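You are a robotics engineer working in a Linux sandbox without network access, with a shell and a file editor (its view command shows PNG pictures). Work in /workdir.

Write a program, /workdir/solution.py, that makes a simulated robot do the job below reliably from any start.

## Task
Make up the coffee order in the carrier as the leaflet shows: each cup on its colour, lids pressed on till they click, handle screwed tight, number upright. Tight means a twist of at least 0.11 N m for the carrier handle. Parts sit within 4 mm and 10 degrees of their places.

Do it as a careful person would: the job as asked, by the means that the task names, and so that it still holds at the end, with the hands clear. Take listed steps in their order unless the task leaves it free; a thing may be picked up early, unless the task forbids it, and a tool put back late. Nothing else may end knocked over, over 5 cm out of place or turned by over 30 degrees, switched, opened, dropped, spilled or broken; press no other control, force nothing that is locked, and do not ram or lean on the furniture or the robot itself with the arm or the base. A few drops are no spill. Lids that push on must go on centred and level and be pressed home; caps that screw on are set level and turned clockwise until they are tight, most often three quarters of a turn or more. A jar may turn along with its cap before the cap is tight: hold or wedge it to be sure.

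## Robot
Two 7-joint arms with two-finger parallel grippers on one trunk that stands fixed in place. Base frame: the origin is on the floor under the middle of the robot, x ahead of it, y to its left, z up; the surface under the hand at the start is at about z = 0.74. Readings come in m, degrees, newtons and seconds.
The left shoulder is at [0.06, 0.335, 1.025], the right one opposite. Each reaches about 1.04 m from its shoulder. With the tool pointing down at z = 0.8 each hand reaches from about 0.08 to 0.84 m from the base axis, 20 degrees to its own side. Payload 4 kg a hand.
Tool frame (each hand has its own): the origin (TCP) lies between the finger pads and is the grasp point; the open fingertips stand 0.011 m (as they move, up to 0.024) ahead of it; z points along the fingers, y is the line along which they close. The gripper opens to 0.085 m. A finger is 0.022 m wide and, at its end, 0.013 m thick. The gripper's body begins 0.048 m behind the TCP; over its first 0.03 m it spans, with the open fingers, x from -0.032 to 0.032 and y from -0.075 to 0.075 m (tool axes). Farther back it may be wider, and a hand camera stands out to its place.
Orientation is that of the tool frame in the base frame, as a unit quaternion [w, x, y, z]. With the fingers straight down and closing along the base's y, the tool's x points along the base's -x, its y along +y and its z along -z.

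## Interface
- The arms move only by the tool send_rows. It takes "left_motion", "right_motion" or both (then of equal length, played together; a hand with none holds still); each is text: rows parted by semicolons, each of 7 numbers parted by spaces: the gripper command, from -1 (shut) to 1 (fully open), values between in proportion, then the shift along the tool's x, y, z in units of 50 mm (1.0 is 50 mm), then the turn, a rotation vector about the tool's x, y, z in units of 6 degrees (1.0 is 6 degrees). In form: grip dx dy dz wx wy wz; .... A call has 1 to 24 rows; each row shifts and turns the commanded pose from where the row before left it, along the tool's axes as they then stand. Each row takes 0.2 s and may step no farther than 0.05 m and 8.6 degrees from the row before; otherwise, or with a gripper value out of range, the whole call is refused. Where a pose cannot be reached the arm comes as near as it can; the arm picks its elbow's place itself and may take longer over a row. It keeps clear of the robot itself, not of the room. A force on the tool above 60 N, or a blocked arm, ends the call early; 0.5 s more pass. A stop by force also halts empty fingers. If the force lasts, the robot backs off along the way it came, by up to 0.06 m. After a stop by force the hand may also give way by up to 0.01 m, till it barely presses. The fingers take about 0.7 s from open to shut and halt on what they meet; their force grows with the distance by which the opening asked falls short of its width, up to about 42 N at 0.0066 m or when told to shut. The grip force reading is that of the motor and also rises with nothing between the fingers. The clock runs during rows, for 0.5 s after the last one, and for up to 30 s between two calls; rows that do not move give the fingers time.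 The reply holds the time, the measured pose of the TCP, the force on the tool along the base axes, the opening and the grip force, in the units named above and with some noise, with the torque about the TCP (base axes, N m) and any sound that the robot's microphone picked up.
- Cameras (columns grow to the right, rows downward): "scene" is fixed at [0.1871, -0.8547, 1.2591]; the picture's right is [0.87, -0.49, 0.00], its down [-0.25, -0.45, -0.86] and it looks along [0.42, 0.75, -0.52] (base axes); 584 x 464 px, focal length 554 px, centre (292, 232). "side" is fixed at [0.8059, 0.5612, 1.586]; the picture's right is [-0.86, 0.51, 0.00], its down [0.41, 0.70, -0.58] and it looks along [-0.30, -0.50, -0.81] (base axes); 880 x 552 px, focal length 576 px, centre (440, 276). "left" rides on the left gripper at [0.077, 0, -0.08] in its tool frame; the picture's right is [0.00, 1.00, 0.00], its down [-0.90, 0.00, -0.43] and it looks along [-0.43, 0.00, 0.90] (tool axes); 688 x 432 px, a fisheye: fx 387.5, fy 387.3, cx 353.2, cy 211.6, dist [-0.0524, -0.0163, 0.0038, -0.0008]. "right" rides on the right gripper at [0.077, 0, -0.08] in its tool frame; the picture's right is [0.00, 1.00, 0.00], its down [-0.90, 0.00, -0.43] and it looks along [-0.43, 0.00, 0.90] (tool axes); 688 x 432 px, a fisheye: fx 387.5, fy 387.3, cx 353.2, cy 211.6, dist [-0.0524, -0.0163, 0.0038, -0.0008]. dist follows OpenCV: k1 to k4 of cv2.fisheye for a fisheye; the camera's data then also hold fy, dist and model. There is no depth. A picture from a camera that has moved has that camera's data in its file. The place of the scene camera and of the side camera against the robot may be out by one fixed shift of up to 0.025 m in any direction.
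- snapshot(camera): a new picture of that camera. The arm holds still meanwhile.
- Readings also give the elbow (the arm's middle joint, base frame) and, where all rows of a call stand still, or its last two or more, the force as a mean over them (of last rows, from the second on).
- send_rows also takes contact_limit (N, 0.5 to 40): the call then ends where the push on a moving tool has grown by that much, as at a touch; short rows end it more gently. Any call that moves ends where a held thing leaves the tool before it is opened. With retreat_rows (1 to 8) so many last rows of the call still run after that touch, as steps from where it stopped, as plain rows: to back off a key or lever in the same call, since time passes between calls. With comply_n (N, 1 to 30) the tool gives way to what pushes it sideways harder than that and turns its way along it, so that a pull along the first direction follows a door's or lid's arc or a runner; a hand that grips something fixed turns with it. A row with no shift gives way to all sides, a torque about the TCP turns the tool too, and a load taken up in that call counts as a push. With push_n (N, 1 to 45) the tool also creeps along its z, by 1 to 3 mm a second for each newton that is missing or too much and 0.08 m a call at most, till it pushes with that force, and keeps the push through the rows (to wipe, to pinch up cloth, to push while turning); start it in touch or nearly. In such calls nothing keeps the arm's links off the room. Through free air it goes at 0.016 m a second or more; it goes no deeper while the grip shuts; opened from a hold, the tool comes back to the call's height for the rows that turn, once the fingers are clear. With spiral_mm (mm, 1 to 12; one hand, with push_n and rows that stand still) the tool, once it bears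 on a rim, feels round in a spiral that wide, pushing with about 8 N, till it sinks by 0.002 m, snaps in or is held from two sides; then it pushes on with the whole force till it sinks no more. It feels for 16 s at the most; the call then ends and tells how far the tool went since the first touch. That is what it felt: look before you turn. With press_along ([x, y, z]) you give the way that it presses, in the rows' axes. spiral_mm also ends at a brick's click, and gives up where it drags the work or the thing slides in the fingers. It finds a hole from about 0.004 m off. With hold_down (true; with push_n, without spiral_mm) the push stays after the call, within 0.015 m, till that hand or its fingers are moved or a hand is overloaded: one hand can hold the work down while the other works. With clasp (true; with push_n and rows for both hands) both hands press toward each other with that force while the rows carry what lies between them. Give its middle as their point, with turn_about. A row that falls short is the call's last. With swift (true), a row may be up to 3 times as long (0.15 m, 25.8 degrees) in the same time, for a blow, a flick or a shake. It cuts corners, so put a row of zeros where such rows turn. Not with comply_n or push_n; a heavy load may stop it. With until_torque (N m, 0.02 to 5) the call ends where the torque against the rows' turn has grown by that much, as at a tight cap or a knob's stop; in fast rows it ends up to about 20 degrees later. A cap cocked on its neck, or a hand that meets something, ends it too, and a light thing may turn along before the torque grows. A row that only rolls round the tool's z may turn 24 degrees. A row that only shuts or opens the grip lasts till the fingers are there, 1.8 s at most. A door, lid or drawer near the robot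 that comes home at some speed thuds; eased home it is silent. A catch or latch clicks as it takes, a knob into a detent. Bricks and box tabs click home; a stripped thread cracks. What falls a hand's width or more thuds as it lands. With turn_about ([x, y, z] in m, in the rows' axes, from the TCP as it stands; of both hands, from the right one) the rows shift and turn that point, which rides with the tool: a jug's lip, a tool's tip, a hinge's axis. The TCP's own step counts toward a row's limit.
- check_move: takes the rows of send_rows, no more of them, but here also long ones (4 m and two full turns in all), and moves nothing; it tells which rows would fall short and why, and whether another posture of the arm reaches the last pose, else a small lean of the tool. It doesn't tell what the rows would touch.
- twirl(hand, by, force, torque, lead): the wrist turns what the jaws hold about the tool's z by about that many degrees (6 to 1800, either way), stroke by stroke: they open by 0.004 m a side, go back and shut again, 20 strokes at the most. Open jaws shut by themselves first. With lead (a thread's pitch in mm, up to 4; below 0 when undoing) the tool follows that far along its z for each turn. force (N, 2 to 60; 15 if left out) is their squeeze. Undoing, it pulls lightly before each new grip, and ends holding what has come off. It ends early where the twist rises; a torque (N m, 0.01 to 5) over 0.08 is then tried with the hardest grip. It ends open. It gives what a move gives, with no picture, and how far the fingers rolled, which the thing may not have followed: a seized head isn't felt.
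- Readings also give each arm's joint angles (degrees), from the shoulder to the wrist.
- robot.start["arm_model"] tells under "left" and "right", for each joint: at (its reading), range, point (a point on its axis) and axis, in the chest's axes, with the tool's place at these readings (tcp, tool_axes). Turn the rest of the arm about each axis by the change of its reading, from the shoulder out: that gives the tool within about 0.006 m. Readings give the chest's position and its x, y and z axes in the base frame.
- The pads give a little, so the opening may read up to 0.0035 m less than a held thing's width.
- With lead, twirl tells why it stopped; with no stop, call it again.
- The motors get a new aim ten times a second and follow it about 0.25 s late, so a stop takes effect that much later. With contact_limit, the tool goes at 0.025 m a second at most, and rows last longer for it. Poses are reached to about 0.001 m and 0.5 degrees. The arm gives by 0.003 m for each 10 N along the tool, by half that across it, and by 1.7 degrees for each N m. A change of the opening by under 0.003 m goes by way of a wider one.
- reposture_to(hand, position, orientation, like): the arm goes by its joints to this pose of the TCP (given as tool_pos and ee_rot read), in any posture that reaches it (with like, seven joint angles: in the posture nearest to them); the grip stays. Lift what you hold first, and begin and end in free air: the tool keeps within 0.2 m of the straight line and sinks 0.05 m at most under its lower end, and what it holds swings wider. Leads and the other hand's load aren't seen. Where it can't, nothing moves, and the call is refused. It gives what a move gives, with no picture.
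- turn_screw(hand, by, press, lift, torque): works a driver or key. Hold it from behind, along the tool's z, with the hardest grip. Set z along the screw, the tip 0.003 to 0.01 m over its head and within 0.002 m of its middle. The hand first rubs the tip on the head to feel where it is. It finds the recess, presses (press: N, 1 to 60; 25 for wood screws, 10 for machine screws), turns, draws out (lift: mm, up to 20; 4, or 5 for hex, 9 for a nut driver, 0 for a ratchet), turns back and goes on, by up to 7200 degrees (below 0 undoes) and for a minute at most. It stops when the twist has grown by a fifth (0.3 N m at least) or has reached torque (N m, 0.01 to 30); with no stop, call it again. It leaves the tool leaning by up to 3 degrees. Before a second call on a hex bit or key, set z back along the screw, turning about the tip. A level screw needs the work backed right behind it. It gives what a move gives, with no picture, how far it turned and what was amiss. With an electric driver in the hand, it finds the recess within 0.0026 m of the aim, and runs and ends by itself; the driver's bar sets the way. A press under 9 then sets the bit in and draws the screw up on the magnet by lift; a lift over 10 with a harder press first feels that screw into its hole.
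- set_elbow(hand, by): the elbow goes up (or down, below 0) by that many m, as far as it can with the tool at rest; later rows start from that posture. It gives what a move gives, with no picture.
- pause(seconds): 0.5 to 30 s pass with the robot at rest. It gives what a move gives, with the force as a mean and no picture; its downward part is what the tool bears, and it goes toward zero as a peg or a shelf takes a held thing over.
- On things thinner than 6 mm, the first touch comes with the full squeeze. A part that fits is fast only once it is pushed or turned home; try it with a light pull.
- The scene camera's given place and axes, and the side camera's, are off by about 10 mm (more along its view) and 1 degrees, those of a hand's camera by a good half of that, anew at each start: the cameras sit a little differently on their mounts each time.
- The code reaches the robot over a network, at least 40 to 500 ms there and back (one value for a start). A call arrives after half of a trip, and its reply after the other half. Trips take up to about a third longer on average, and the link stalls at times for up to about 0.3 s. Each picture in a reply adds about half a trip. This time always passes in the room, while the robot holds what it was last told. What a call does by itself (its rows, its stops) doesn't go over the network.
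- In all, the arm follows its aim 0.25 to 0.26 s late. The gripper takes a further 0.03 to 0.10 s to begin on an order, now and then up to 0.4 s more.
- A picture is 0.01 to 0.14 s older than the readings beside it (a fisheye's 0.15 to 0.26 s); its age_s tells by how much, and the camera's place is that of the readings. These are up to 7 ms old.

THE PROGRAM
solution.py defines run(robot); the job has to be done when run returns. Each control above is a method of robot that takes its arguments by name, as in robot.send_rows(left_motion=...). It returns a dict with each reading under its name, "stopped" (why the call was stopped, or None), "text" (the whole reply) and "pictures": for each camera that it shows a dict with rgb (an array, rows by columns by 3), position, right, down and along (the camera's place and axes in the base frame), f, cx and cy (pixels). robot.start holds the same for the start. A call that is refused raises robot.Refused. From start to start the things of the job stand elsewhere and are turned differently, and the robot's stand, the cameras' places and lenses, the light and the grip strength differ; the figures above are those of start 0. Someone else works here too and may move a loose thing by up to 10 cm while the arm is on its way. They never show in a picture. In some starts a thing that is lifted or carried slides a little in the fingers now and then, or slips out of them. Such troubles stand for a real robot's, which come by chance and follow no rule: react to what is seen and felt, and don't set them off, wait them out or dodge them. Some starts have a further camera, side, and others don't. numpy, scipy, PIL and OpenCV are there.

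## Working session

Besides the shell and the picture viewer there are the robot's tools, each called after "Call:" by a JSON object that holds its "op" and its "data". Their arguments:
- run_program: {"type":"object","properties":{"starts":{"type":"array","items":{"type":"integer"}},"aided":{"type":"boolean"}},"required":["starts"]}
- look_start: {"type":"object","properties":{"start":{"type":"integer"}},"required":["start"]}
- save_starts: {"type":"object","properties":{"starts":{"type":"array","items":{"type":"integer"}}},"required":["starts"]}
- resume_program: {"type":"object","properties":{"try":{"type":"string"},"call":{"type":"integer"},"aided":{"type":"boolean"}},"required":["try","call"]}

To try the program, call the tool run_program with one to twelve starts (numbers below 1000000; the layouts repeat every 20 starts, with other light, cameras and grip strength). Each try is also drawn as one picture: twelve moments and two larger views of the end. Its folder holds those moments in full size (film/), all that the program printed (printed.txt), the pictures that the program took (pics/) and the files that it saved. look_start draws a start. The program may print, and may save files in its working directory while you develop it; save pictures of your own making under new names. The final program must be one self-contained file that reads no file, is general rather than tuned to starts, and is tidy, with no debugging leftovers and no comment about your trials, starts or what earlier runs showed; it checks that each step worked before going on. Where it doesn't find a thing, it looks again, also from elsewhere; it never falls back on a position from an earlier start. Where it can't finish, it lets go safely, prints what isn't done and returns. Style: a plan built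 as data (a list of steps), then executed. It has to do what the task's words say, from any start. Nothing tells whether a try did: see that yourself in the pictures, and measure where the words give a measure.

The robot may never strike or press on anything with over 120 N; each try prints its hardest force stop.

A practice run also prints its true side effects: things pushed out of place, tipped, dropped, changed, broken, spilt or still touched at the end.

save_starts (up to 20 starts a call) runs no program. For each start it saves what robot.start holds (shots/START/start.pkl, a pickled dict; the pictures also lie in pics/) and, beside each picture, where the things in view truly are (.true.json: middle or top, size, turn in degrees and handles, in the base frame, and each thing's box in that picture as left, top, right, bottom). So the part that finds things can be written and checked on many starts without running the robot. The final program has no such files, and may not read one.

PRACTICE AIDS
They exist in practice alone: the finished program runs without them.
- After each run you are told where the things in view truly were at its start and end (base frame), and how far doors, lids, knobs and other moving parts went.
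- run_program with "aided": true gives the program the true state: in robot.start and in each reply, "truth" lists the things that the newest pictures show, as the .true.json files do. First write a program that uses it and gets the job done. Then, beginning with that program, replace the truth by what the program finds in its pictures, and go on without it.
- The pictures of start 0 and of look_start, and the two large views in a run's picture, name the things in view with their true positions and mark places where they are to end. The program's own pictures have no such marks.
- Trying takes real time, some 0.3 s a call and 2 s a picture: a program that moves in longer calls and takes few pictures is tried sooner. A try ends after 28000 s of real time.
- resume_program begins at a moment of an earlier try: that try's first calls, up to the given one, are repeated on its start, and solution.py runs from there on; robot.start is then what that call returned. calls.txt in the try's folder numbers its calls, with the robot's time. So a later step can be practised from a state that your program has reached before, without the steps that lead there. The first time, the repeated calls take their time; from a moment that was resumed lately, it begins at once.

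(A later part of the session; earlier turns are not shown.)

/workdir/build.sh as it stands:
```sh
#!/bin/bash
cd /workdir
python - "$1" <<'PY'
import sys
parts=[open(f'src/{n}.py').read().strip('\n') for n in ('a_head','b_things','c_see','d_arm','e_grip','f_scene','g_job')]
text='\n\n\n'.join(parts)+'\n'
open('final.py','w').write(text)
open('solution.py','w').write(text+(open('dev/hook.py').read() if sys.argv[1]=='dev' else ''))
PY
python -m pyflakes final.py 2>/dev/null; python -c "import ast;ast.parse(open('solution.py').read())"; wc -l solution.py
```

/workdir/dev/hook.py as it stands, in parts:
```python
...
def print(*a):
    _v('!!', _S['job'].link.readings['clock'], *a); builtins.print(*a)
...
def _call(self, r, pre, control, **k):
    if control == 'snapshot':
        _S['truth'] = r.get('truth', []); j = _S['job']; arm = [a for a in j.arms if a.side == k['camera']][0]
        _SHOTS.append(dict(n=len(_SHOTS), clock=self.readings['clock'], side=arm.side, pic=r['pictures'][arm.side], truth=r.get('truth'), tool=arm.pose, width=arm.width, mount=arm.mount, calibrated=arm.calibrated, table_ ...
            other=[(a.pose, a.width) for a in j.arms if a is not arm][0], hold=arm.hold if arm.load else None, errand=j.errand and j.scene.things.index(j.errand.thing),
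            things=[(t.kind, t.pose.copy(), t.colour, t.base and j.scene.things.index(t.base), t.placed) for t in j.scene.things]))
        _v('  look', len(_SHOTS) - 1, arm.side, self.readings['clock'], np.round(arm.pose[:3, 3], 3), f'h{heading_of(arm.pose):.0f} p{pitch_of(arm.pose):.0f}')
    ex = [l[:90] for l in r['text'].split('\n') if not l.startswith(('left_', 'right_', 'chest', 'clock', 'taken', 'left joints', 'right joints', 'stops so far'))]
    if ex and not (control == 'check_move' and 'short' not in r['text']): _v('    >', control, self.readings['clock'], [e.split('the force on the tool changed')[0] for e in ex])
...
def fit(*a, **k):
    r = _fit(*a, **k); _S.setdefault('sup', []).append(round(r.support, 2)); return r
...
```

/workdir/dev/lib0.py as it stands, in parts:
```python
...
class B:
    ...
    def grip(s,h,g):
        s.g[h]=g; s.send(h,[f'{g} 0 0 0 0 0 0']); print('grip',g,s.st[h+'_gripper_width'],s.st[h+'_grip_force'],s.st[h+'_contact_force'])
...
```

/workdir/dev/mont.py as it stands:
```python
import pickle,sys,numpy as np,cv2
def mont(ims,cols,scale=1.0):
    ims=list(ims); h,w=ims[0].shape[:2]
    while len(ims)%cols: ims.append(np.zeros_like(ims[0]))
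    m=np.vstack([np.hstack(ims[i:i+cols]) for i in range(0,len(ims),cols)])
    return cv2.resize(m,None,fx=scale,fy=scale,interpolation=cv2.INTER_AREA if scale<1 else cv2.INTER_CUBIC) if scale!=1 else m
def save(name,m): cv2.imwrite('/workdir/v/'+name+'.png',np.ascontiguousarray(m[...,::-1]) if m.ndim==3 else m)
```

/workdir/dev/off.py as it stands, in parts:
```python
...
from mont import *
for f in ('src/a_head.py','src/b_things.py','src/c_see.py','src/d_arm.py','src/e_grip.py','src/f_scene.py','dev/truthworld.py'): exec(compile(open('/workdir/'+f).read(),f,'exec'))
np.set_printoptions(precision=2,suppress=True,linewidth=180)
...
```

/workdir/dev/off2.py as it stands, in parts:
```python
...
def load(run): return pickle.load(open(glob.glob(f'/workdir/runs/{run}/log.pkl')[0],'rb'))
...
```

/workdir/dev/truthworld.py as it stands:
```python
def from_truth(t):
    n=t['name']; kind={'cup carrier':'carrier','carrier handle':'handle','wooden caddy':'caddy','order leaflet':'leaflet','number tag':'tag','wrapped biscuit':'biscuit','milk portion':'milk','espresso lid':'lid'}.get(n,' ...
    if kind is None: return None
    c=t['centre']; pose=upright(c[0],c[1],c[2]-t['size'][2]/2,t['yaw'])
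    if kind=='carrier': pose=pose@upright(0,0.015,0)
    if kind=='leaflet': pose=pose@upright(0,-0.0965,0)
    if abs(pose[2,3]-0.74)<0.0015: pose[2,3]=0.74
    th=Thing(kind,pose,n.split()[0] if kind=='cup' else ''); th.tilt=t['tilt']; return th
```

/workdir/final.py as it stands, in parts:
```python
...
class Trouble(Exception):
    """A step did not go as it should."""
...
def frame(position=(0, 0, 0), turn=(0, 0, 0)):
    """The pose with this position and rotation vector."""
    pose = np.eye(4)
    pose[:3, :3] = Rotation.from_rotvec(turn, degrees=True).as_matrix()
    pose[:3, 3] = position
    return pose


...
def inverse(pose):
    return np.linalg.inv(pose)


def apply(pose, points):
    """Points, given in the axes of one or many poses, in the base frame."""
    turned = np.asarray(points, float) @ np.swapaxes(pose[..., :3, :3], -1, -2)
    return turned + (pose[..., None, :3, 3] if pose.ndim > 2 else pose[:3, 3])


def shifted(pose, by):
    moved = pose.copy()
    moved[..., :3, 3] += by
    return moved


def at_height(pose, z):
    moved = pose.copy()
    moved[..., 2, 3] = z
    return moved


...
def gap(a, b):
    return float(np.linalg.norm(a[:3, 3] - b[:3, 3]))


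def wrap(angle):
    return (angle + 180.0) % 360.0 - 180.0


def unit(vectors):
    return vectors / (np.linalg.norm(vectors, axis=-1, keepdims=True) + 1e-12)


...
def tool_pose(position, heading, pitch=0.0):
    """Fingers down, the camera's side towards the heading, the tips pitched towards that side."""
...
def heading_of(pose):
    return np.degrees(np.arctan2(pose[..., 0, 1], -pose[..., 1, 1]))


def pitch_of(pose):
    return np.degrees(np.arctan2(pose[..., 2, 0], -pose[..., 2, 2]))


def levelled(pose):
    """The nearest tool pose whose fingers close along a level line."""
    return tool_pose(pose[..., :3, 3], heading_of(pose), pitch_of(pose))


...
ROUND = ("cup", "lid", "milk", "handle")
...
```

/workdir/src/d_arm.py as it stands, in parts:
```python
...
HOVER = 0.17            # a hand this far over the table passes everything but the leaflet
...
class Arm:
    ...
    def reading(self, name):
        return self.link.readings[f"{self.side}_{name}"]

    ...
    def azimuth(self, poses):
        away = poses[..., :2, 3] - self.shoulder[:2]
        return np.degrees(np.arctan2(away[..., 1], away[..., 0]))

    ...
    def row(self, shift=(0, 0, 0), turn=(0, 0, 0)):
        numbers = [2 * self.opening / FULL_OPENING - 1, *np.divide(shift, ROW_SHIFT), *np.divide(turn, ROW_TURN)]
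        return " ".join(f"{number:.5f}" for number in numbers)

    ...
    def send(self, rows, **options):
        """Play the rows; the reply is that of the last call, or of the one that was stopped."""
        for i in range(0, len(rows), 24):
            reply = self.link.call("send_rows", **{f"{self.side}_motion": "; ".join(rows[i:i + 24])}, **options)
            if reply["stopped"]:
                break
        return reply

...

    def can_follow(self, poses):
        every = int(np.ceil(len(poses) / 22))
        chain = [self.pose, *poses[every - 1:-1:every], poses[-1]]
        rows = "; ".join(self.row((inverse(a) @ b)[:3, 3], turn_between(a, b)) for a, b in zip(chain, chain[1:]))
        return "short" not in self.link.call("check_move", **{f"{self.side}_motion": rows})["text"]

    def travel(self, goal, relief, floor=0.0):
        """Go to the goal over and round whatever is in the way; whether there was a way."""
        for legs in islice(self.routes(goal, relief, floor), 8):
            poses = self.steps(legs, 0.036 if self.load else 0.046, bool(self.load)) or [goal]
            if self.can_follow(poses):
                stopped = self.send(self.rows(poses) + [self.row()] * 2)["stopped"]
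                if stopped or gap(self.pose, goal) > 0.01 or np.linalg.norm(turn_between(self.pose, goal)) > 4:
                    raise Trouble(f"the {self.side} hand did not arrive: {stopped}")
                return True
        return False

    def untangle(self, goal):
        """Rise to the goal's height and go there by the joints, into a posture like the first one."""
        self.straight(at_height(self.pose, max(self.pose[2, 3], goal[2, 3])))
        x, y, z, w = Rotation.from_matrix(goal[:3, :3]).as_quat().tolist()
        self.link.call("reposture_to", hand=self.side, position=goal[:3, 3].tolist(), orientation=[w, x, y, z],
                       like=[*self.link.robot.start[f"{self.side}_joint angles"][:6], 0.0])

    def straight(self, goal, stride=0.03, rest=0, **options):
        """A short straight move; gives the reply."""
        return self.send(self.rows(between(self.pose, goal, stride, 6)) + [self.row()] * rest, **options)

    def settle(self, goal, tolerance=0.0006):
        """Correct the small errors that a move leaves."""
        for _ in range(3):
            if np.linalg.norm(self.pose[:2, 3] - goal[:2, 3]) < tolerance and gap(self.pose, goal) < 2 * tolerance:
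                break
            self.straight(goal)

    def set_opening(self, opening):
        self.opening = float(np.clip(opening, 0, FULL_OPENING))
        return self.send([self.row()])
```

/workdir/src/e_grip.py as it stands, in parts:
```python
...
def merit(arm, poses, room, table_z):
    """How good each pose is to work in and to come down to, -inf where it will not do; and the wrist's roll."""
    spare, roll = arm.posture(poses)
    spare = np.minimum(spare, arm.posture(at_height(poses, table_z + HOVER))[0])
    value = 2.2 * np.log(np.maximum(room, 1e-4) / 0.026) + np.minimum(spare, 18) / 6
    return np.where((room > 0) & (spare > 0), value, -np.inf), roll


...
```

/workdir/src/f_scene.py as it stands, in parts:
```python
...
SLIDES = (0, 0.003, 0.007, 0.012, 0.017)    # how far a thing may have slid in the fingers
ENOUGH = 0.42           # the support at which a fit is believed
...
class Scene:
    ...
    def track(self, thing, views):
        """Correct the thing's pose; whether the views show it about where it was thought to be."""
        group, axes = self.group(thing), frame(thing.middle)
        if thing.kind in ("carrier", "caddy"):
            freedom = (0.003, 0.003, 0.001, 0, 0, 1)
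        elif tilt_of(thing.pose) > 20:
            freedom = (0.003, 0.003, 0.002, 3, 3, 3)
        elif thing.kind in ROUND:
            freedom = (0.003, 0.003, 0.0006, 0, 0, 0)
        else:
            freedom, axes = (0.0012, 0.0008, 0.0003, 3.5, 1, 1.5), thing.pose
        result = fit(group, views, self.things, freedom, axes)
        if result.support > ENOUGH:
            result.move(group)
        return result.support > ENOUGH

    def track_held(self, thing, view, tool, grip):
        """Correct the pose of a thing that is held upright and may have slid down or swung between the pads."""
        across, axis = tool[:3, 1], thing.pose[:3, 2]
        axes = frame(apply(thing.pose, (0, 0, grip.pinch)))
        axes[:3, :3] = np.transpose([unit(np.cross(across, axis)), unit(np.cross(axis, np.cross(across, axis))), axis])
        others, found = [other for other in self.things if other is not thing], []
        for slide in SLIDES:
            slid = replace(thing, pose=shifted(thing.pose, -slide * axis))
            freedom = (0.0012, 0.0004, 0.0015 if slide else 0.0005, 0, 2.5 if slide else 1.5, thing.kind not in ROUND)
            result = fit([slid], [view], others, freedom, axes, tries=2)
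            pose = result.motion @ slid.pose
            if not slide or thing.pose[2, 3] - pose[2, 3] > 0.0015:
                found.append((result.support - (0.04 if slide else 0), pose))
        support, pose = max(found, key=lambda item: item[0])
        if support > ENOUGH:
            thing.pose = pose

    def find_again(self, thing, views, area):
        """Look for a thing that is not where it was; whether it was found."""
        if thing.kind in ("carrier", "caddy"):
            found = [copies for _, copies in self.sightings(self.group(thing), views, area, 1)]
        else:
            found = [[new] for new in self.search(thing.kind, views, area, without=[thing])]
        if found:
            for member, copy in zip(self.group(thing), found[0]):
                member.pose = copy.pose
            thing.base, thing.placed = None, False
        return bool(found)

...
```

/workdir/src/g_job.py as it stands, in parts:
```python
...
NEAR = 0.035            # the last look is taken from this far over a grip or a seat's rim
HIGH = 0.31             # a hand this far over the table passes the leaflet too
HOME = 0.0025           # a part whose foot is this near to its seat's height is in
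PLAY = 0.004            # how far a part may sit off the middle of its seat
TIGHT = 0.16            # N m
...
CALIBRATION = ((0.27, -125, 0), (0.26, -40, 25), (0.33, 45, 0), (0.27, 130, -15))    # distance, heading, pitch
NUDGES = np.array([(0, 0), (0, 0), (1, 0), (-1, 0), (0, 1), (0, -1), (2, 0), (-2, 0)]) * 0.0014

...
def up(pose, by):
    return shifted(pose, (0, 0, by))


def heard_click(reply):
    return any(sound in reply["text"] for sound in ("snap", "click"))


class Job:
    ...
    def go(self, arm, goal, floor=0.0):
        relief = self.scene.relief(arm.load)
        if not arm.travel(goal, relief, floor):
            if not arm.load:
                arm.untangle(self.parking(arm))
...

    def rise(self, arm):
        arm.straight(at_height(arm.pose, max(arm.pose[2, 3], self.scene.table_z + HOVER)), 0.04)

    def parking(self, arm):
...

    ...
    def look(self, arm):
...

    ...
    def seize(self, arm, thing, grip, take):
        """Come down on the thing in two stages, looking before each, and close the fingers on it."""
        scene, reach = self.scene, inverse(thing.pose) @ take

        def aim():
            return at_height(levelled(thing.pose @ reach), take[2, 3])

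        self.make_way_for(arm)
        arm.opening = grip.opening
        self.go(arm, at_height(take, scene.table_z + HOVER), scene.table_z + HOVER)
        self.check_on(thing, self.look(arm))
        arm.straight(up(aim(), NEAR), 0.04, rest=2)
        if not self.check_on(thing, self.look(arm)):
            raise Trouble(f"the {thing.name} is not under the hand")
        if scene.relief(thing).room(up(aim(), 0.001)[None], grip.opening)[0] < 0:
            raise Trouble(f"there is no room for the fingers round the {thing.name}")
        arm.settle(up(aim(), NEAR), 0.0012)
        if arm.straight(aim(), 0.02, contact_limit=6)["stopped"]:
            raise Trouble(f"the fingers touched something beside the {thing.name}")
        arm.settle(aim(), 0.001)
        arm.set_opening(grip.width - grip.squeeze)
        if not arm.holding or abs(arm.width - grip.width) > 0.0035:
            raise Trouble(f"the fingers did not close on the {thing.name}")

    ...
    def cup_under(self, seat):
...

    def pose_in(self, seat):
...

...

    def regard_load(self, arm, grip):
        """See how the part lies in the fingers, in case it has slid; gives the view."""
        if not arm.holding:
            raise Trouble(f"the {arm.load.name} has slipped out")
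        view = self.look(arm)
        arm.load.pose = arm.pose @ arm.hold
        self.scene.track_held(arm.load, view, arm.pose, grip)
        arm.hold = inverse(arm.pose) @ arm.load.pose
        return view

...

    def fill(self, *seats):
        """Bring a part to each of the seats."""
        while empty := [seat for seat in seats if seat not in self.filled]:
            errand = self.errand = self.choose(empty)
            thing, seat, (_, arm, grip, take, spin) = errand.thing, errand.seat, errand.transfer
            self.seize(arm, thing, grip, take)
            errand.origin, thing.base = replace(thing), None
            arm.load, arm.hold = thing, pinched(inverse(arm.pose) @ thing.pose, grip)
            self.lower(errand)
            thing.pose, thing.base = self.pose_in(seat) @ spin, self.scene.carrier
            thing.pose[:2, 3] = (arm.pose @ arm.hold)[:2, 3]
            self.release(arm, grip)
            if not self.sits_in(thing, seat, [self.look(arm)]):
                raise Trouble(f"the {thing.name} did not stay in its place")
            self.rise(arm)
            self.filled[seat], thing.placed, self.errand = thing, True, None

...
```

View /workdir/v/t2.png

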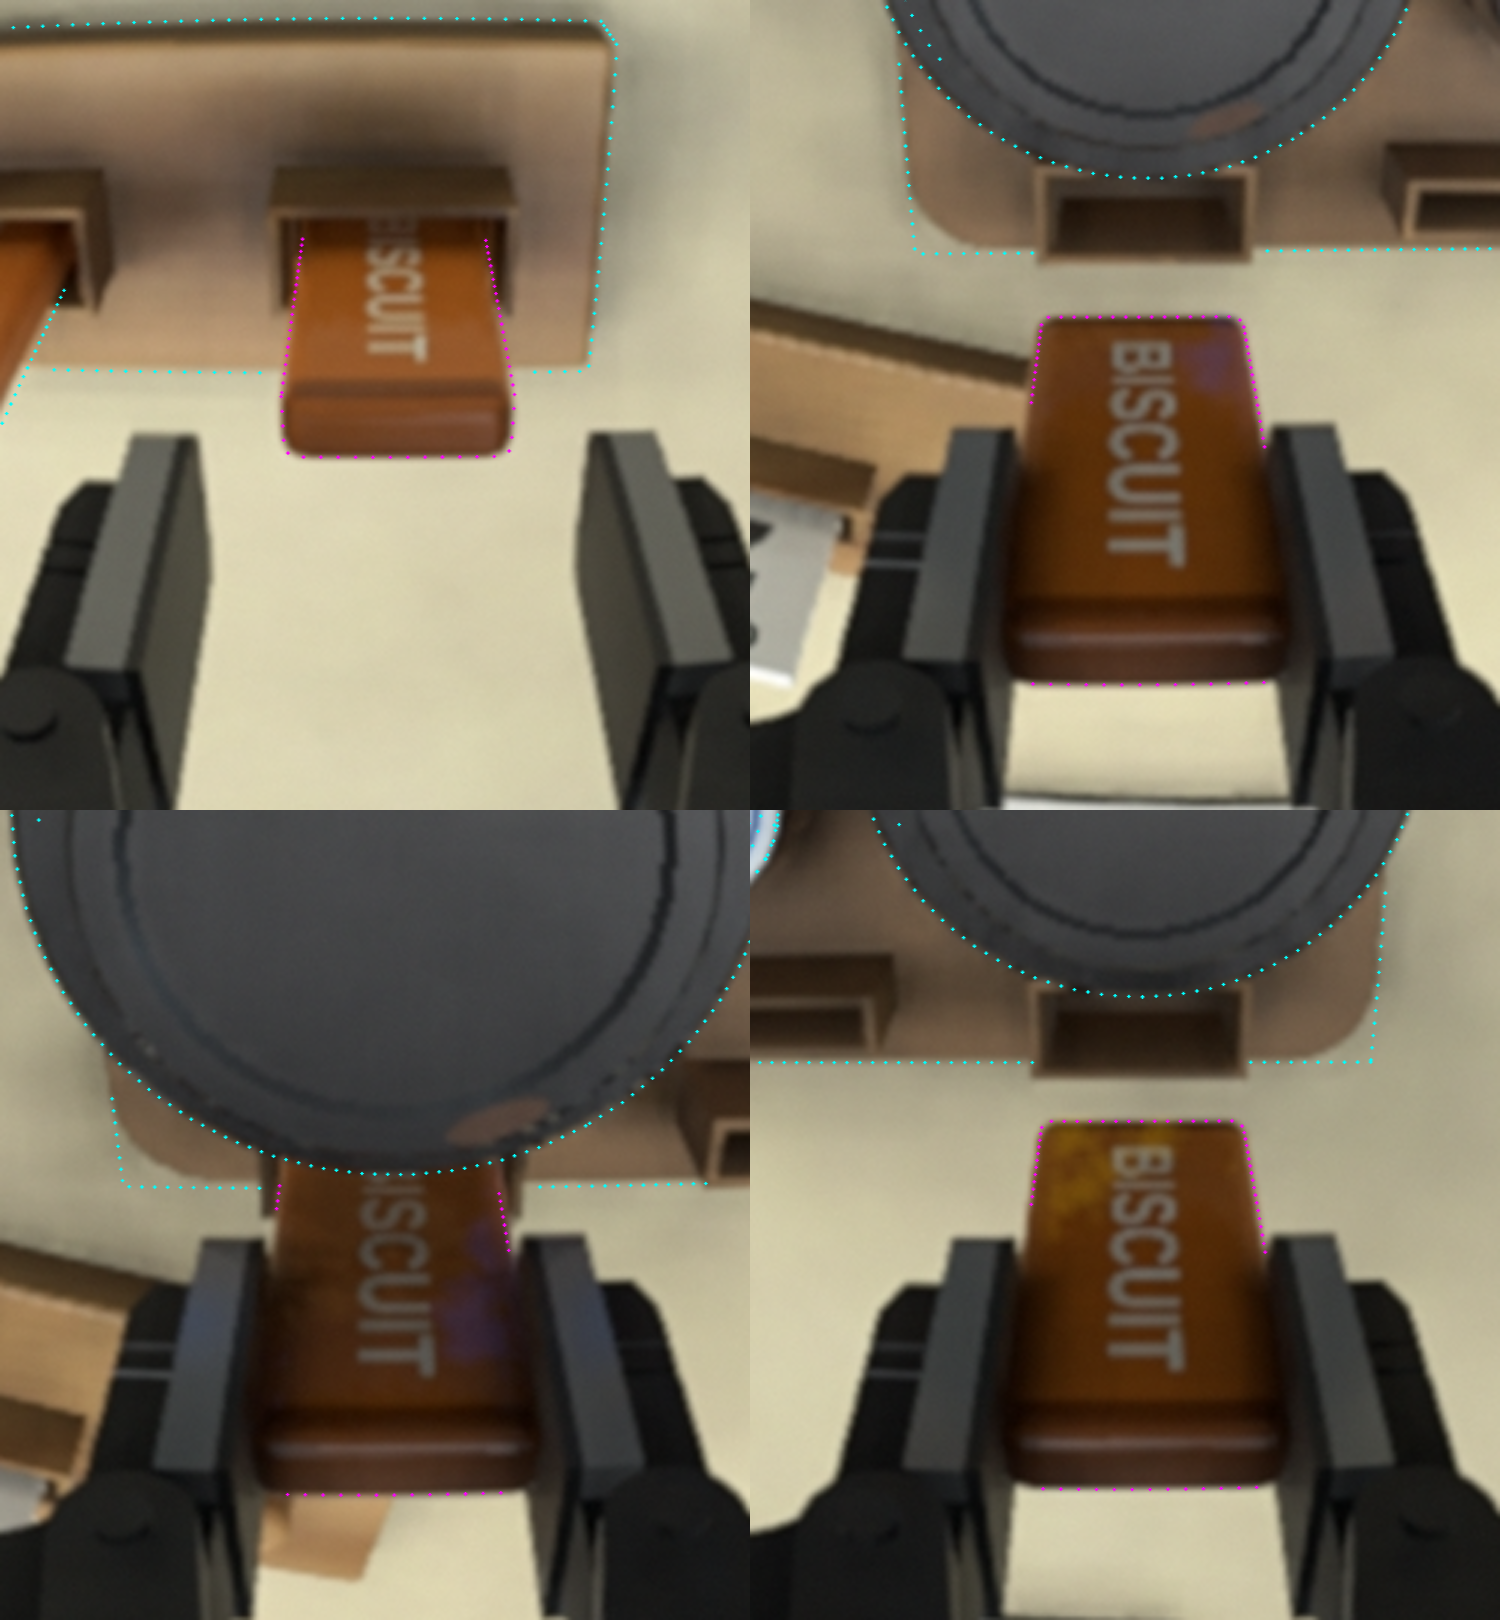

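```bash
cd /workdir; cat > dev/ed.py <<'EOF'
def sub(p,a,b):
    p='/workdir/'+p; s=open(p).read(); assert s.count(a)==1,(p,a,s.count(a)); open(p,'w').write(s.replace(a,b))
def between(p,a,b,new):
    p='/workdir/'+p; s=open(p).read(); i=s.index(a); j=s.index(b,i) if b else len(s); open(p,'w').write(s[:i]+new+s[j:])
EOF
python - <<'EOF'
import sys; sys.path.insert(0,'dev')
from ed import *
p='src/f_scene.py'
sub(p,"freedom = (0.003, 0.003, 0.001, 0, 0, 1)","freedom = (0.003, 0.003, 0, 0, 0, 1)")
sub(p,"freedom = (0.003, 0.003, 0.0006, 0, 0, 0)","freedom = (0.003, 0.003, 0, 0, 0, 0)")
sub(p,"(0.0012, 0.0008, 0.0003, 3.5, 1, 1.5)","(0.0012, 0.0008, 0, 3.5, 1, 1.5)")
between(p,"    def track_held(","    def find_again(",'''    def track_held(self, thing, view, tool, grip):
        """Correct the pose of an upright thing in the fingers.

        One view hardly tells a slide from a shift along the pads, so only a small change counts as a shift.
        """
        across, axis = tool[:3, 1], thing.pose[:3, 2]
        axes = frame(apply(thing.pose, (0, 0, grip.pinch)))
        axes[:3, :3] = np.transpose([unit(np.cross(across, axis)), unit(np.cross(axis, np.cross(across, axis))), axis])
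        others, found = [other for other in self.things if other is not thing], []
        for slide in SLIDES:
            slid = replace(thing, pose=shifted(thing.pose, -slide * axis))
            along_pads, downward = (0, 0.002) if slide else (0.001, 0)
            result = fit([slid], [view], others, (along_pads, 0.0004, downward, 0, 1.5, thing.kind not in ROUND), axes, tries=2)
            doubt = 0.08 if slide else 0.04 * (gap(result.motion @ axes, axes) / 0.001) ** 2
            found.append((result.support - doubt, result.motion @ slid.pose))
        worth, pose = max(found, key=lambda item: item[0])
        if worth > ENOUGH:
            thing.pose = pose

''')
p='src/e_grip.py'
sub(p,'''    value = 2.2 * np.log(np.maximum(room, 1e-4) / 0.026) + np.minimum(spare, 18) / 6
''','''    wound = np.abs(wrap(heading_of(poses) - arm.azimuth(poses)))
    value = 2.2 * np.log(np.maximum(room, 1e-4) / 0.026) + np.minimum(spare, 18) / 6 - np.maximum(wound - 130, 0) / 15
''')
p='src/d_arm.py'
sub(p,'''    def travel(self, goal, relief, floor=0.0):
        """Go to the goal over and round whatever is in the way; whether there was a way."""''','''    def travel(self, goal, relief, floor=0.0, depth=0.0):
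        """Go over and round whatever is in the way to a goal from which the tool can sink by the depth; whether it went."""''')
sub(p,"if self.can_follow(poses):","if self.can_follow(poses, shifted(goal, (0, 0, -depth))):")
sub(p,'''    def can_follow(self, poses):
        every = int(np.ceil(len(poses) / 22))
        chain = [self.pose, *poses[every - 1:-1:every], poses[-1]]''','''    def can_follow(self, poses, last):
        every = int(np.ceil(len(poses) / 22))
        chain = [self.pose, *poses[every - 1:-1:every], poses[-1], last]''')
sub(p,'''                break
            self.straight(goal)
''','''                return
            self.straight(goal)
        if gap(self.pose, goal) > 0.003:
            raise Trouble(f"the {self.side} hand falls short")
''')
p='src/g_job.py'
between(p,"    def go(","    def rise(",'''    def go(self, arm, goal, floor, depth=0.0):
        relief = self.scene.relief(arm.load)
        if not arm.travel(goal, relief, floor, depth):
            if not arm.load:
                arm.untangle(self.parking(arm))
            if not arm.travel(goal, relief, floor, depth):
                raise Trouble(f"the {arm.side} hand has no clear way")

''')
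sub(p,"        self.go(arm, at_height(take, scene.table_z + HOVER), scene.table_z + HOVER)\n","        self.go(arm, at_height(take, hover), hover, hover - take[2, 3])\n")
sub(p,"        scene, reach = self.scene, inverse(thing.pose) @ take\n","        scene, reach, hover = self.scene, inverse(thing.pose) @ take, self.scene.table_z + HOVER\n")
between(p,"    def regard_load(","    def fill(",'''    def regard_load(self, arm, grip, seat):
        """See how the part lies in the fingers and where its seat is."""
        if not arm.holding:
            raise Trouble(f"the {arm.load.name} has slipped out")
        view = self.look(arm)
        arm.load.pose = arm.pose @ arm.hold
        self.scene.track_held(arm.load, view, arm.pose, grip)
        arm.hold = inverse(arm.pose) @ arm.load.pose
        for support in [self.scene.carrier] + self.cup_under(seat):
            if not self.scene.track(support, [view]):
                raise Trouble(f"the {support.name} is not under the hand")

    def feel_way_in(self, arm, seat, goal):
        """Lower the part by touch to the goal; whether it went in. A lid is pressed until it clicks."""
        reply = arm.straight(up(goal, seat.entry + 0.002), 0.01, contact_limit=3)
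        if not reply["stopped"]:
            arm.settle(up(goal, seat.entry + 0.002))
            reply = arm.straight(up(goal, -0.012), 0.01 if seat.kind == "lid" else 0.004, contact_limit=3)
        inside = bool(reply["stopped"]) and arm.holding and arm.pose[2, 3] - goal[2, 3] < seat.entry / 2
        if seat.kind != "lid":
            return inside
        for force in (10, 20):
            if inside and not heard_click(reply):
                reply = arm.send([arm.row()] * 6, push_n=force)
        return heard_click(reply)

    def lower(self, errand):
        """Carry the part over its seat and put it in, trying again beside a rim that it meets."""
        seat, (_, arm, grip, _, spin) = errand.seat, errand.transfer

        def aim():
            return levelled(self.pose_in(seat) @ spin @ inverse(arm.hold))

        self.go(arm, up(aim(), seat.entry + NEAR), arm.pose[2, 3] + (NEAR if errand.origin.base else 0.015), seat.entry + NEAR)
        for nudge in NUDGES:
            self.regard_load(arm, grip, seat)
            goal = shifted(aim(), tool_pose((0, 0, 0), heading_of(arm.pose))[:3, :2] @ nudge)
            if self.feel_way_in(arm, seat, goal):
                return
            arm.straight(up(goal, seat.entry + NEAR), rest=2)
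        raise Trouble(f"the {errand.thing.name} does not go into its place")

''')
sub(p,"HOME = 0.0025           # a part whose foot is this near to its seat's height is in\n","")
sub(p,"np.array([(0, 0), (0, 0), (1, 0), (-1, 0), (0, 1), (0, -1), (2, 0), (-2, 0)]) * 0.0014","np.array([(0, 0), (-1, 0), (1, 0), (0, 1), (0, -1), (-2, 0), (2, 0)]) * 0.0018")
sub('dev/hook.py',"p{pitch_of(arm.pose):.0f}')\n    ex","p{pitch_of(arm.pose):.0f}', np.int32(arm.reading('joint angles')))\n    ex")
EOF
./build.sh dev
```

```text
1571 solution.py
```

Call:
{"op": "run_program", "data": {"starts": [0,112], "aided": true}}

```text
start 0: the program ran to its end; ended at 891 s after 448 calls; force stops 0; side effects: none; picture: runs/012_start0/film.png
truly, at the start (base frame, m): cup carrier middle [0.506, -0.026, 0.754], turned 103.0 degrees; red espresso cup middle [0.428, 0.201, 0.771], turned -167.0 degrees; green espresso cup middle [0.576, 0.294, 0.771], turned -146.0 degrees; blue espresso cup middle [0.458, 0.308, 0.771], turned -167.0 degrees; yellow espresso cup middle [0.723, 0.374, 0.771], turned -81.0 degrees; milk portion middle [0.508, 0.207, 0.753], turned -25.0 degrees; wrapped biscuit middle [0.685, -0.218, 0.784], turned -90.0 degrees; milk portion middle [0.854, 0.284, 0.753], turned -169.0 degrees; wrapped biscuit middle [0.685, -0.283, 0.784], turned -90.0 degrees; number tag middle [0.685, -0.146, 0.784], turned -90.0 degrees; espresso lid middle [0.445, -0.465, 0.748], turned 127.0 degrees; espresso lid middle [0.741, -0.444, 0.748], turned 50.0 degrees; espresso lid middle [0.439, -0.279, 0.748], turned 72.0 degrees; espresso lid middle [0.616, -0.409, 0.748], turned -145.0 degrees; carrier handle middle [0.513, -0.255, 0.797], turned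 66.0 degrees; wooden caddy middle [0.685, -0.188, 0.755], turned -90.0 degrees
truly, at the end (base frame, m): cup carrier middle [0.507, -0.029, 0.754], turned 104.0 degrees; red espresso cup middle [0.467, -0.115, 0.776], turned 138.0 degrees; green espresso cup middle [0.431, 0.029, 0.776], turned 96.0 degrees; blue espresso cup middle [0.552, -0.094, 0.776], turned -174.0 degrees; yellow espresso cup middle [0.517, 0.05, 0.776], turned -78.0 degrees; milk portion middle [0.548, -0.019, 0.758], turned -41.0 degrees; wrapped biscuit middle [0.572, 0.063, 0.775], turned 104.0 degrees; milk portion middle [0.436, -0.045, 0.758], turned 155.0 degrees; wrapped biscuit middle [0.609, -0.081, 0.775], turned 104.0 degrees; number tag middle [0.59, -0.008, 0.775], turned 104.0 degrees; espresso lid middle [0.517, 0.05, 0.81], turned -129.0 degrees; espresso lid middle [0.552, -0.094, 0.81], turned 85.0 degrees; espresso lid middle [0.467, -0.115, 0.81], turned 97.0 degrees; espresso lid middle [0.431, 0.029, 0.81], turned -91.0 degrees; carrier handle middle [0.492, -0.032, 0.809], turned 91.0 degrees
The order is made up.

start 112: the program ran to its end; ended at 829 s after 449 calls; force stops 0; side effects: something was spilt; picture: runs/012_start112/film.png
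truly, at the start (base frame, m): cup carrier middle [0.448, 0.017, 0.754], turned -89.0 degrees; red espresso cup middle [0.424, 0.202, 0.771], turned 179.0 degrees; green espresso cup middle [0.438, 0.409, 0.771], turned 103.0 degrees; blue espresso cup middle [0.39, 0.285, 0.771], turned -100.0 degrees; yellow espresso cup middle [0.708, 0.381, 0.771], turned -88.0 degrees; milk portion middle [0.621, 0.259, 0.753], turned -169.0 degrees; wrapped biscuit middle [0.61, -0.317, 0.784], turned -91.0 degrees; milk portion middle [0.618, 0.169, 0.753], turned 56.0 degrees; wrapped biscuit middle [0.609, -0.382, 0.784], turned -91.0 degrees; number tag middle [0.611, -0.245, 0.784], turned -91.0 degrees; espresso lid middle [0.377, -0.194, 0.748], turned -19.0 degrees; espresso lid middle [0.419, -0.4, 0.748], turned -153.0 degrees; espresso lid middle [0.626, -0.076, 0.748], turned -68.0 degrees; espresso lid middle [0.493, -0.277, 0.748], turned -20.0 degrees; carrier handle middle [0.713, -0.363, 0.797], turned -55.0 degrees; wooden caddy middle [0.61, -0.287, 0.755], turned -91.0 degrees
truly, at the end (base frame, m): cup carrier middle [0.453, 0.022, 0.754], turned -89.0 degrees; red espresso cup middle [0.511, 0.098, 0.776], turned 170.0 degrees; green espresso cup middle [0.513, -0.05, 0.776], turned 44.0 degrees; blue espresso cup middle [0.423, 0.096, 0.776], turned -159.0 degrees; yellow espresso cup middle [0.426, -0.052, 0.776], turned -176.0 degrees; milk portion middle [0.526, 0.024, 0.758], turned 162.0 degrees; wrapped biscuit middle [0.368, -0.053, 0.775], turned -89.0 degrees; milk portion middle [0.41, 0.022, 0.758], turned 17.0 degrees; wrapped biscuit middle [0.366, 0.095, 0.775], turned -89.0 degrees; number tag middle [0.368, 0.02, 0.775], turned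 -89.0 degrees; espresso lid middle [0.511, 0.098, 0.81], turned 2.0 degrees; espresso lid middle [0.426, -0.052, 0.81], turned -92.0 degrees; espresso lid middle [0.513, -0.05, 0.81], turned -58.0 degrees; espresso lid middle [0.423, 0.096, 0.81], turned -19.0 degrees; carrier handle middle [0.468, 0.022, 0.809], turned -10.0 degrees; wooden caddy middle [0.611, -0.287, 0.755], turned -91.0 degrees
put each cup on its colour: the left hand did not arrive: stopped in row 8 (left hand): the held thing left the tool; the commanded pose is now the measured one
The order is made up.
```

```bash
cd /workdir; f=runs/012_start112/verbose.txt; grep -n -B10 -A14 'did not arrive' $f | cut -c1-150; grep -h 'look' runs/012_start0/verbose.txt | awk 'NR%4==0' | cut -c7-120; grep -c 'would fall' runs/012*/verbose.txt; grep -h 'lowered' runs/012*/verbose.txt | tr -s ' ' | cut -d']' -f1 | cut -c9- | tr '\n' ' '
```

```text
127-  look 43 left 425.4 [ 0.514 -0.05   0.837] h-29 p0 [ 17  59 -51  69  45  71 -39]
128-     track carrier True [0.81] by [-0.3  0.   0. ] err [-0.1  0.6  0.7] tilt 0.0/0 yaw 0.1
129-     track green cup True [0.78] by [-0.4  0.   0. ] err [-0.2  0.5 -0. ] tilt 0.0/0
130-yellow cup -> yellow (0.074, -0.044, 0.005) left p0 score 6.8 428.9
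131-  look 44 left 436.0 [0.709 0.38  0.911] h110 p-0 [ -12   56  -24   44   20   82 -114]
132-     track yellow cup True [0.79] by [-2.1  1.2  0. ] err [-0.5  0.7 -0. ] tilt 0.0/0
133-  look 45 left 438.3 [0.707 0.383 0.832] h110 p-0 [ -14   59  -24   52   22   71 -116]
134-     track yellow cup True [0.8] by [0.2 0.2 0. ] err [-0.2  0.9 -0. ] tilt 0.0/0
135-    gripped 0.0603 11.5
136-    > send_rows 446.3 ['stopped in row 8 (left hand): the held thing left the tool; the commanded pose is now the ']
137:!! 446.3 put each cup on its colour: the left hand did not arrive: stopped in row 8 (left hand): the held thing left the tool; the commanded pose 
138-  look 46 left 455.3 [0.486 0.01  0.946] h-37 p10 [  3  41 -59  87  42  64 -33]
139-     track carrier True [0.82] by [ 0.2 -0.1  0. ] err [0.1 0.5 0.7] tilt 0.0/0 yaw 0.2
140-  look 47 left 459.9 [0.745 0.38  1.016] h4 p10 [-16  55 -48  34  41  89 -13]
141-     track yellow cup False [0.24] by [0. 0. 0.] err [-18.2   2.9  -0. ] tilt 0.0/0
142-     find_again yellow cup True [0.66, 0.04] by [18.2 -2.   0. ] err [-0.   0.9 -0. ] tilt 0.0/0
143-yellow cup -> yellow (0.074, -0.044, 0.005) left p0 score 6.8 459.9
144-  look 48 left 465.6 [0.728 0.38  0.91 ] h-60 p0 [-17  65 -54  36  47  91  48]
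145-     track yellow cup True [0.72] by [0.  0.2 0. ] err [ 0.   1.1 -0. ] tilt 0.0/0
146-  look 49 left 467.7 [0.726 0.38  0.832] h-60 p0 [-19  69 -54  44  49  82  44]
147-     track yellow cup True [0.67] by [ 0.4 -0.6  0. ] err [ 0.4  0.5 -0. ] tilt 0.0/0
148-    gripped 0.0608 12.1
149-  look 50 left 479.9 [ 0.428 -0.054  0.863] h-149 p0 [ 14  60 -69  82  56  76  62]
150-     track_held yellow cup None [0.74, 0.74, 0.74, 0.56, 0.19] by [-0.7  0.2  0. ] err [-1.2 -0.4  0.6] tilt 0.3/1
151-     track carrier True [0.83] by [-0.1 -0.2  0. ] err [-0.   0.3  0.7] tilt 0.0/0 yaw 0.1
 3 left 26.2 [0.347 0.42  1.054] h0 p25 [-127   31 -131  122   30   55  -14]
 7 right 44.1 [ 0.346 -0.417  1.056] h-0 p25 [-128   31 -132  122   29   56  -14]
 11 right 72.0 [ 0.45  -0.016  0.914] h165 p-5 [-122  -33 -150   89  -14   57  139]
 15 left 102.6 [0.506 0.028 0.914] h90 p-5 [   9   41  -39   80   24   63 -141]
 19 right 161.9 [ 0.491 -0.03   0.909] h64 p-1 [-120  -44 -130   79  -33   71   56]
 23 right 210.1 [ 0.491 -0.03   0.91 ] h170 p-0 [-130  -38 -150   81  -19   65  153]
 27 right 252.8 [ 0.492 -0.032  0.906] h170 p-0 [-128  -39 -146   81  -22   65  155]
 31 right 351.3 [ 0.492 -0.033  0.898] h37 p0 [-114  -51 -113   82  -47   77   40]
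 35 left 387.0 [ 0.551 -0.018  0.819] h-6 p-8 [ 16  65 -48  55  38  80 -47]
 39 left 422.1 [ 0.431 -0.043  0.821] h-26 p20 [ 23  42 -39 108  68  36 -82]
 43 left 455.5 [0.519 0.05  0.836] h73 p-0 [  15   46  -28   83   24   56 -123]
 47 left 487.7 [0.431 0.029 0.838] h-17 p-0 [  9  47 -49  95  41  57 -57]
 51 left 519.7 [ 0.554 -0.094  0.838] h-16 p0 [ 25  64 -45  51  41  77 -44]
 55 left 554.5 [ 0.467 -0.115  0.838] h44 p-0 [  31   55  -35   66   31   66 -111]
 59 right 597.1 [0.52  0.05  0.867] h74 p0 [-120  -56 -127   66  -43   76   62]
 63 right 634.7 [0.432 0.027 0.865] h155 p-0 [-117  -42 -143   86  -27   59  135]
 67 right 678.9 [ 0.552 -0.095  0.865] h155 p1 [ -4  58 -65  78  52  75  93]
 71 right 710.2 [ 0.466 -0.115  0.865] h55 p-0 [  0  40 -45  97  33  56  -2]
 75 right 745.3 [0.572 0.063 0.849] h-166 p1 [ 18  67 -60  50  53  84 132]
 79 right 779.8 [ 0.605 -0.081  0.866] h-165 p-7 [ -3  59 -63  75  57  70 133]
 83 right 818.5 [ 0.59  -0.01   0.859] h-166 p-0 [  9  64 -60  59  52  80 135]
 87 right 853.2 [ 0.491 -0.02   0.952] h145 p10 [  2  52 -64  70  36  82  84]
runs/012_start0/verbose.txt:8
runs/012_start112/verbose.txt:0
 [0.2 0.1 0.1  [-0.2 -0.2 0.7  [0.2 0.9 0.1  [ 1.3 -0.7 -0.2  [-0.2 -0.3 0.1  [ 0.3 -0.5 -0.3  [-0.2 -0.4 -0.1  [-0.1 0.2 0.4  [-0.1 0.6 0.5  [ 0.3 -0. -0.6  [0.2 0.2 0.4  [ 0.8 -0.4 8.8  [ 2.5 0.7 -0.6  [ 0.8 0.3 -1.7  [0.1 0.2 0.3  [-0.2 -0.5 -0.2  [ 1. -0.1 0.   [ 0.8 0.8 -0.1  [-0.6 0.4 0.5  [-0. 0.4 -0.4  [ 0.1 0.2 -0.3  [0.2 0.3 0.4  [-0.4 -0. 0.3  [-0.1 0.2 0.2  [-0.2 0.1 0.7  [-0.1 0.3 -0.3  [-0.4 0.6 1.2  [ 0.2 -0.3 -0.2 
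```

```bash
cd /workdir; cat > dev/t3.py <<'EOF'
from off2 import *
L=load('012_start112')
print([t for t in L[45]['truth'] if 'yellow' in t['name']],[t for t in L[49]['truth'] if 'yellow' in t['name']], {t['name'] for t in L[47]['truth']})
save('t3',mont([L[n]['pic']['rgb'] for n in (45,47,49,len(L)-2)],2))
EOF
python dev/t3.py; grep -B12 -A3 'lowered \[ 0.8 -0.4  8.8\|lowered \[ 2.5' runs/012_start0/verbose.txt | cut -c1-140; grep -n '^1[89][0-9] \|^2[0-4][0-9] ' runs/012_start112/calls.txt | awk '$2>436 && $2<457' | tr '\n' ';'
```

```text
[{'name': 'yellow espresso cup', 'centre': [0.708, 0.381, 0.771], 'size': [0.06, 0.06, 0.062], 'yaw': -88.0, 'tilt': 0, 'foot_top_z': [0.74, 0.802]}] [{'name': 'yellow espresso cup', 'centre': [0.726, 0.379, 0.771], 'size': [0.06, 0.06, 0.062], 'yaw': -92.0, 'tilt': 0, 'foot_top_z': [0.74, 0.802]}] {'green espresso cup', 'yellow espresso cup', 'red espresso cup', 'carrier handle', 'espresso lid', 'milk portion', 'cup carrier', 'blue espresso cup', 'wooden caddy', 'wrapped biscuit', 'number tag'}
biscuit ->  (0.074, -0.101, 0.005) right p0 score -0.4 713.4
  look 72 right 716.9 [ 0.684 -0.22   0.911] h-0 p0 [  0  54 -29  51  24  79 -22]
     track caddy True [0.76] by [-0.4  0.4  0. ] err [-1.  -0.4  2. ] tilt 0.0/0 yaw 0.6
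     track biscuit True [0.75] by [ 0.3  0.  -0. ] err [-0.4 -0.4  0.5] tilt 0.8/0 yaw 0.5
  look 73 right 719.4 [ 0.686 -0.218  0.847] h1 p-1 [  0  58 -28  54  24  72 -22]
     track caddy True [0.68] by [-0.3  0.1  0. ] err [-1.3 -0.3  2. ] tilt 0.0/0 yaw 0.4
     track biscuit True [0.7] by [ 0.3 -0.1 -0. ] err [-0.5 -0.4  0.5] tilt 1.2/0 yaw 0.3
    gripped 0.0281 19.7
  look 74 right 733.0 [0.57  0.063 0.865] h-166 p-0 [ 18  66 -60  51  53  84 132]
     track_held biscuit None [0.72, 0.79, 0.8, 0.62, 0.62] by [ 0.4 -0.7 -1.3] err [ 1.2 -1.2 -1.5] tilt 0.6/1 yaw 0.4
     track carrier True [0.72] by [ 2.5 -1.5  0. ] err [ 1.  -1.4  1. ] tilt 0.0/0 yaw 0.4
    > send_rows 742.4 ['stopped in row 7 (right hand): ']
    lowered [ 0.8 -0.4  8.8] 742.4
  look 75 right 745.3 [0.572 0.063 0.849] h-166 p1 [ 18  67 -60  50  53  84 132]
     track carrier True [0.72] by [-0.4  0.   0. ] err [ 0.7 -1.4  1. ] tilt 0.0/0 yaw 0.4
     track biscuit True [0.71] by [-1.4 -0.  -0. ] err [-0.1 -0.7  0.4] tilt 2.2/0 yaw -0.3
--
  look 77 right 758.9 [ 0.686 -0.284  0.849] h0 p-9 [ -4  64 -27  40  23  88 -13]
     track caddy True [0.72] by [-0.4  0.5  0. ] err [-2.1 -0.1  2. ] tilt 0.0/0 yaw 0.5
     track biscuit True [0.7] by [ 0.1 -0.2 -0. ] err [-0.5 -0.3  0.4] tilt 1.4/0 yaw 0.6
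    gripped 0.0279 20.3
  look 78 right 772.2 [ 0.608 -0.082  0.864] h-166 p-8 [ -3  59 -63  76  59  70 131]
     track_held biscuit None [0.72, 0.77, 0.73, 0.53, 0.44] by [ 0.3 -0.6 -0.8] err [ 0.6 -1.1 -1.2] tilt 0.6/1 yaw 0.4
     track carrier True [0.69] by [-2.1 -1.2  0. ] err [-1.4 -2.6  1. ] tilt 0.0/0 yaw 0.9
    > send_rows 778.2 ['stopped in row 4 (right hand): ']
  look 79 right 779.8 [ 0.605 -0.081  0.866] h-165 p-7 [ -3  59 -63  75  57  70 133]
     track_held biscuit None [0.79, 0.81, 0.68, 0.48, 0.52] by [ 0.1 -0.5 -0. ] err [ 0.9 -0.8 -0.2] tilt 0.2/2 yaw 0.9
     track carrier True [0.7] by [0.6 0.4 0. ] err [-0.8 -2.1  1. ] tilt 0.0/0 yaw 0.4
    > send_rows 787.3 ['stopped in row 9 (right hand): ']
    lowered [ 2.5  0.7 -0.6] 787.3
  look 80 right 790.2 [ 0.609 -0.081  0.839] h-166 p-7 [ -2  61 -61  75  58  68 132]
     track carrier True [0.68] by [-0.   0.3  0. ] err [-0.9 -1.8  1. ] tilt 0.0/0 yaw 0.4
     track biscuit True [0.61] by [-1.6 -1.2 -0. ] err [-0.2 -0.6  0.4] tilt 3.3/0 yaw 0.5
228:228 436.2 s snapshot;229:229 438.3 s send_rows;230:230 438.5 s snapshot;231:231 439.9 s send_rows;232:232 442.0 s send_rows;233:233 443.6 s send_rows;234:234 444.1 s check_move;235:235 446.3 s send_rows;236:236 447.6 s send_rows;237:237 449.1 s send_rows;238:238 450.0 s send_rows;239:239 450.4 s check_move;240:240 455.3 s send_rows;241:241 455.5 s snapshot;242:242 456.8 s check_move;
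```

View /workdir/v/t3.png

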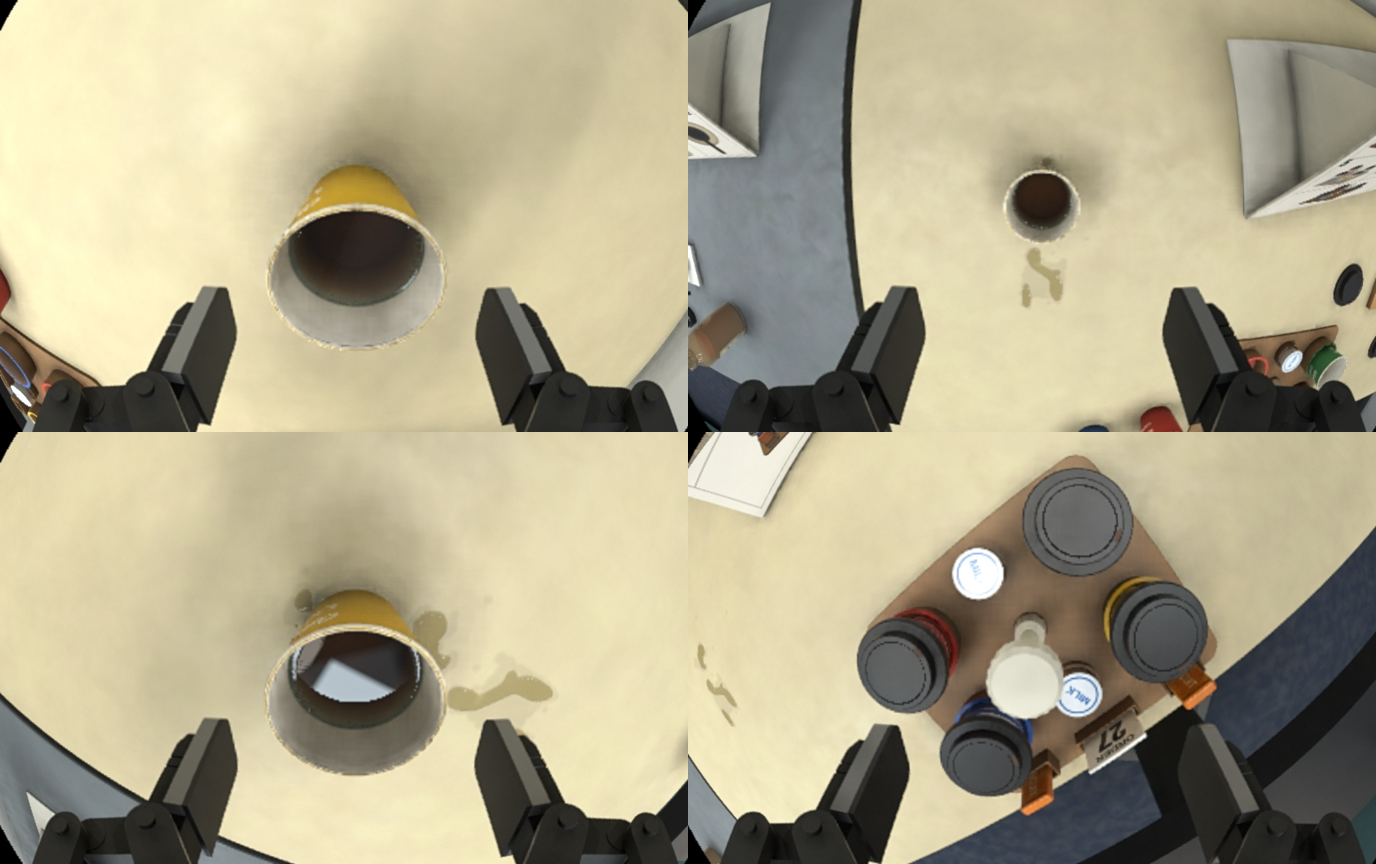

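```bash
cd /workdir; cp solution.py dev/keep.py; cat > solution.py <<'EOF'
def run(robot):
    def send(rows):
        r=robot.send_rows(left_motion='; '.join(rows)); print(r['clock'],r['left_tool_pos'],r['left_gripper_width'],r['left_grip_force'],(r['stopped'] or '')[:70],[l for l in r['text'].split('\n') if 'heard' in l]); return r
    g=2*0.052/0.085-1
    send([f'{g} 0 0 0 0 0 0'])
    send([f'{g} 0 0 {-s*0.7} 0 0 0' for s in (0.4,1,1,1,0.4,0,0,0,0,0)])
    r=robot.snapshot(camera='left'); print([(t['centre'],t['tilt']) for t in r['truth'] if 'yellow' in t['name']])
EOF
```

```text
(no output)
```

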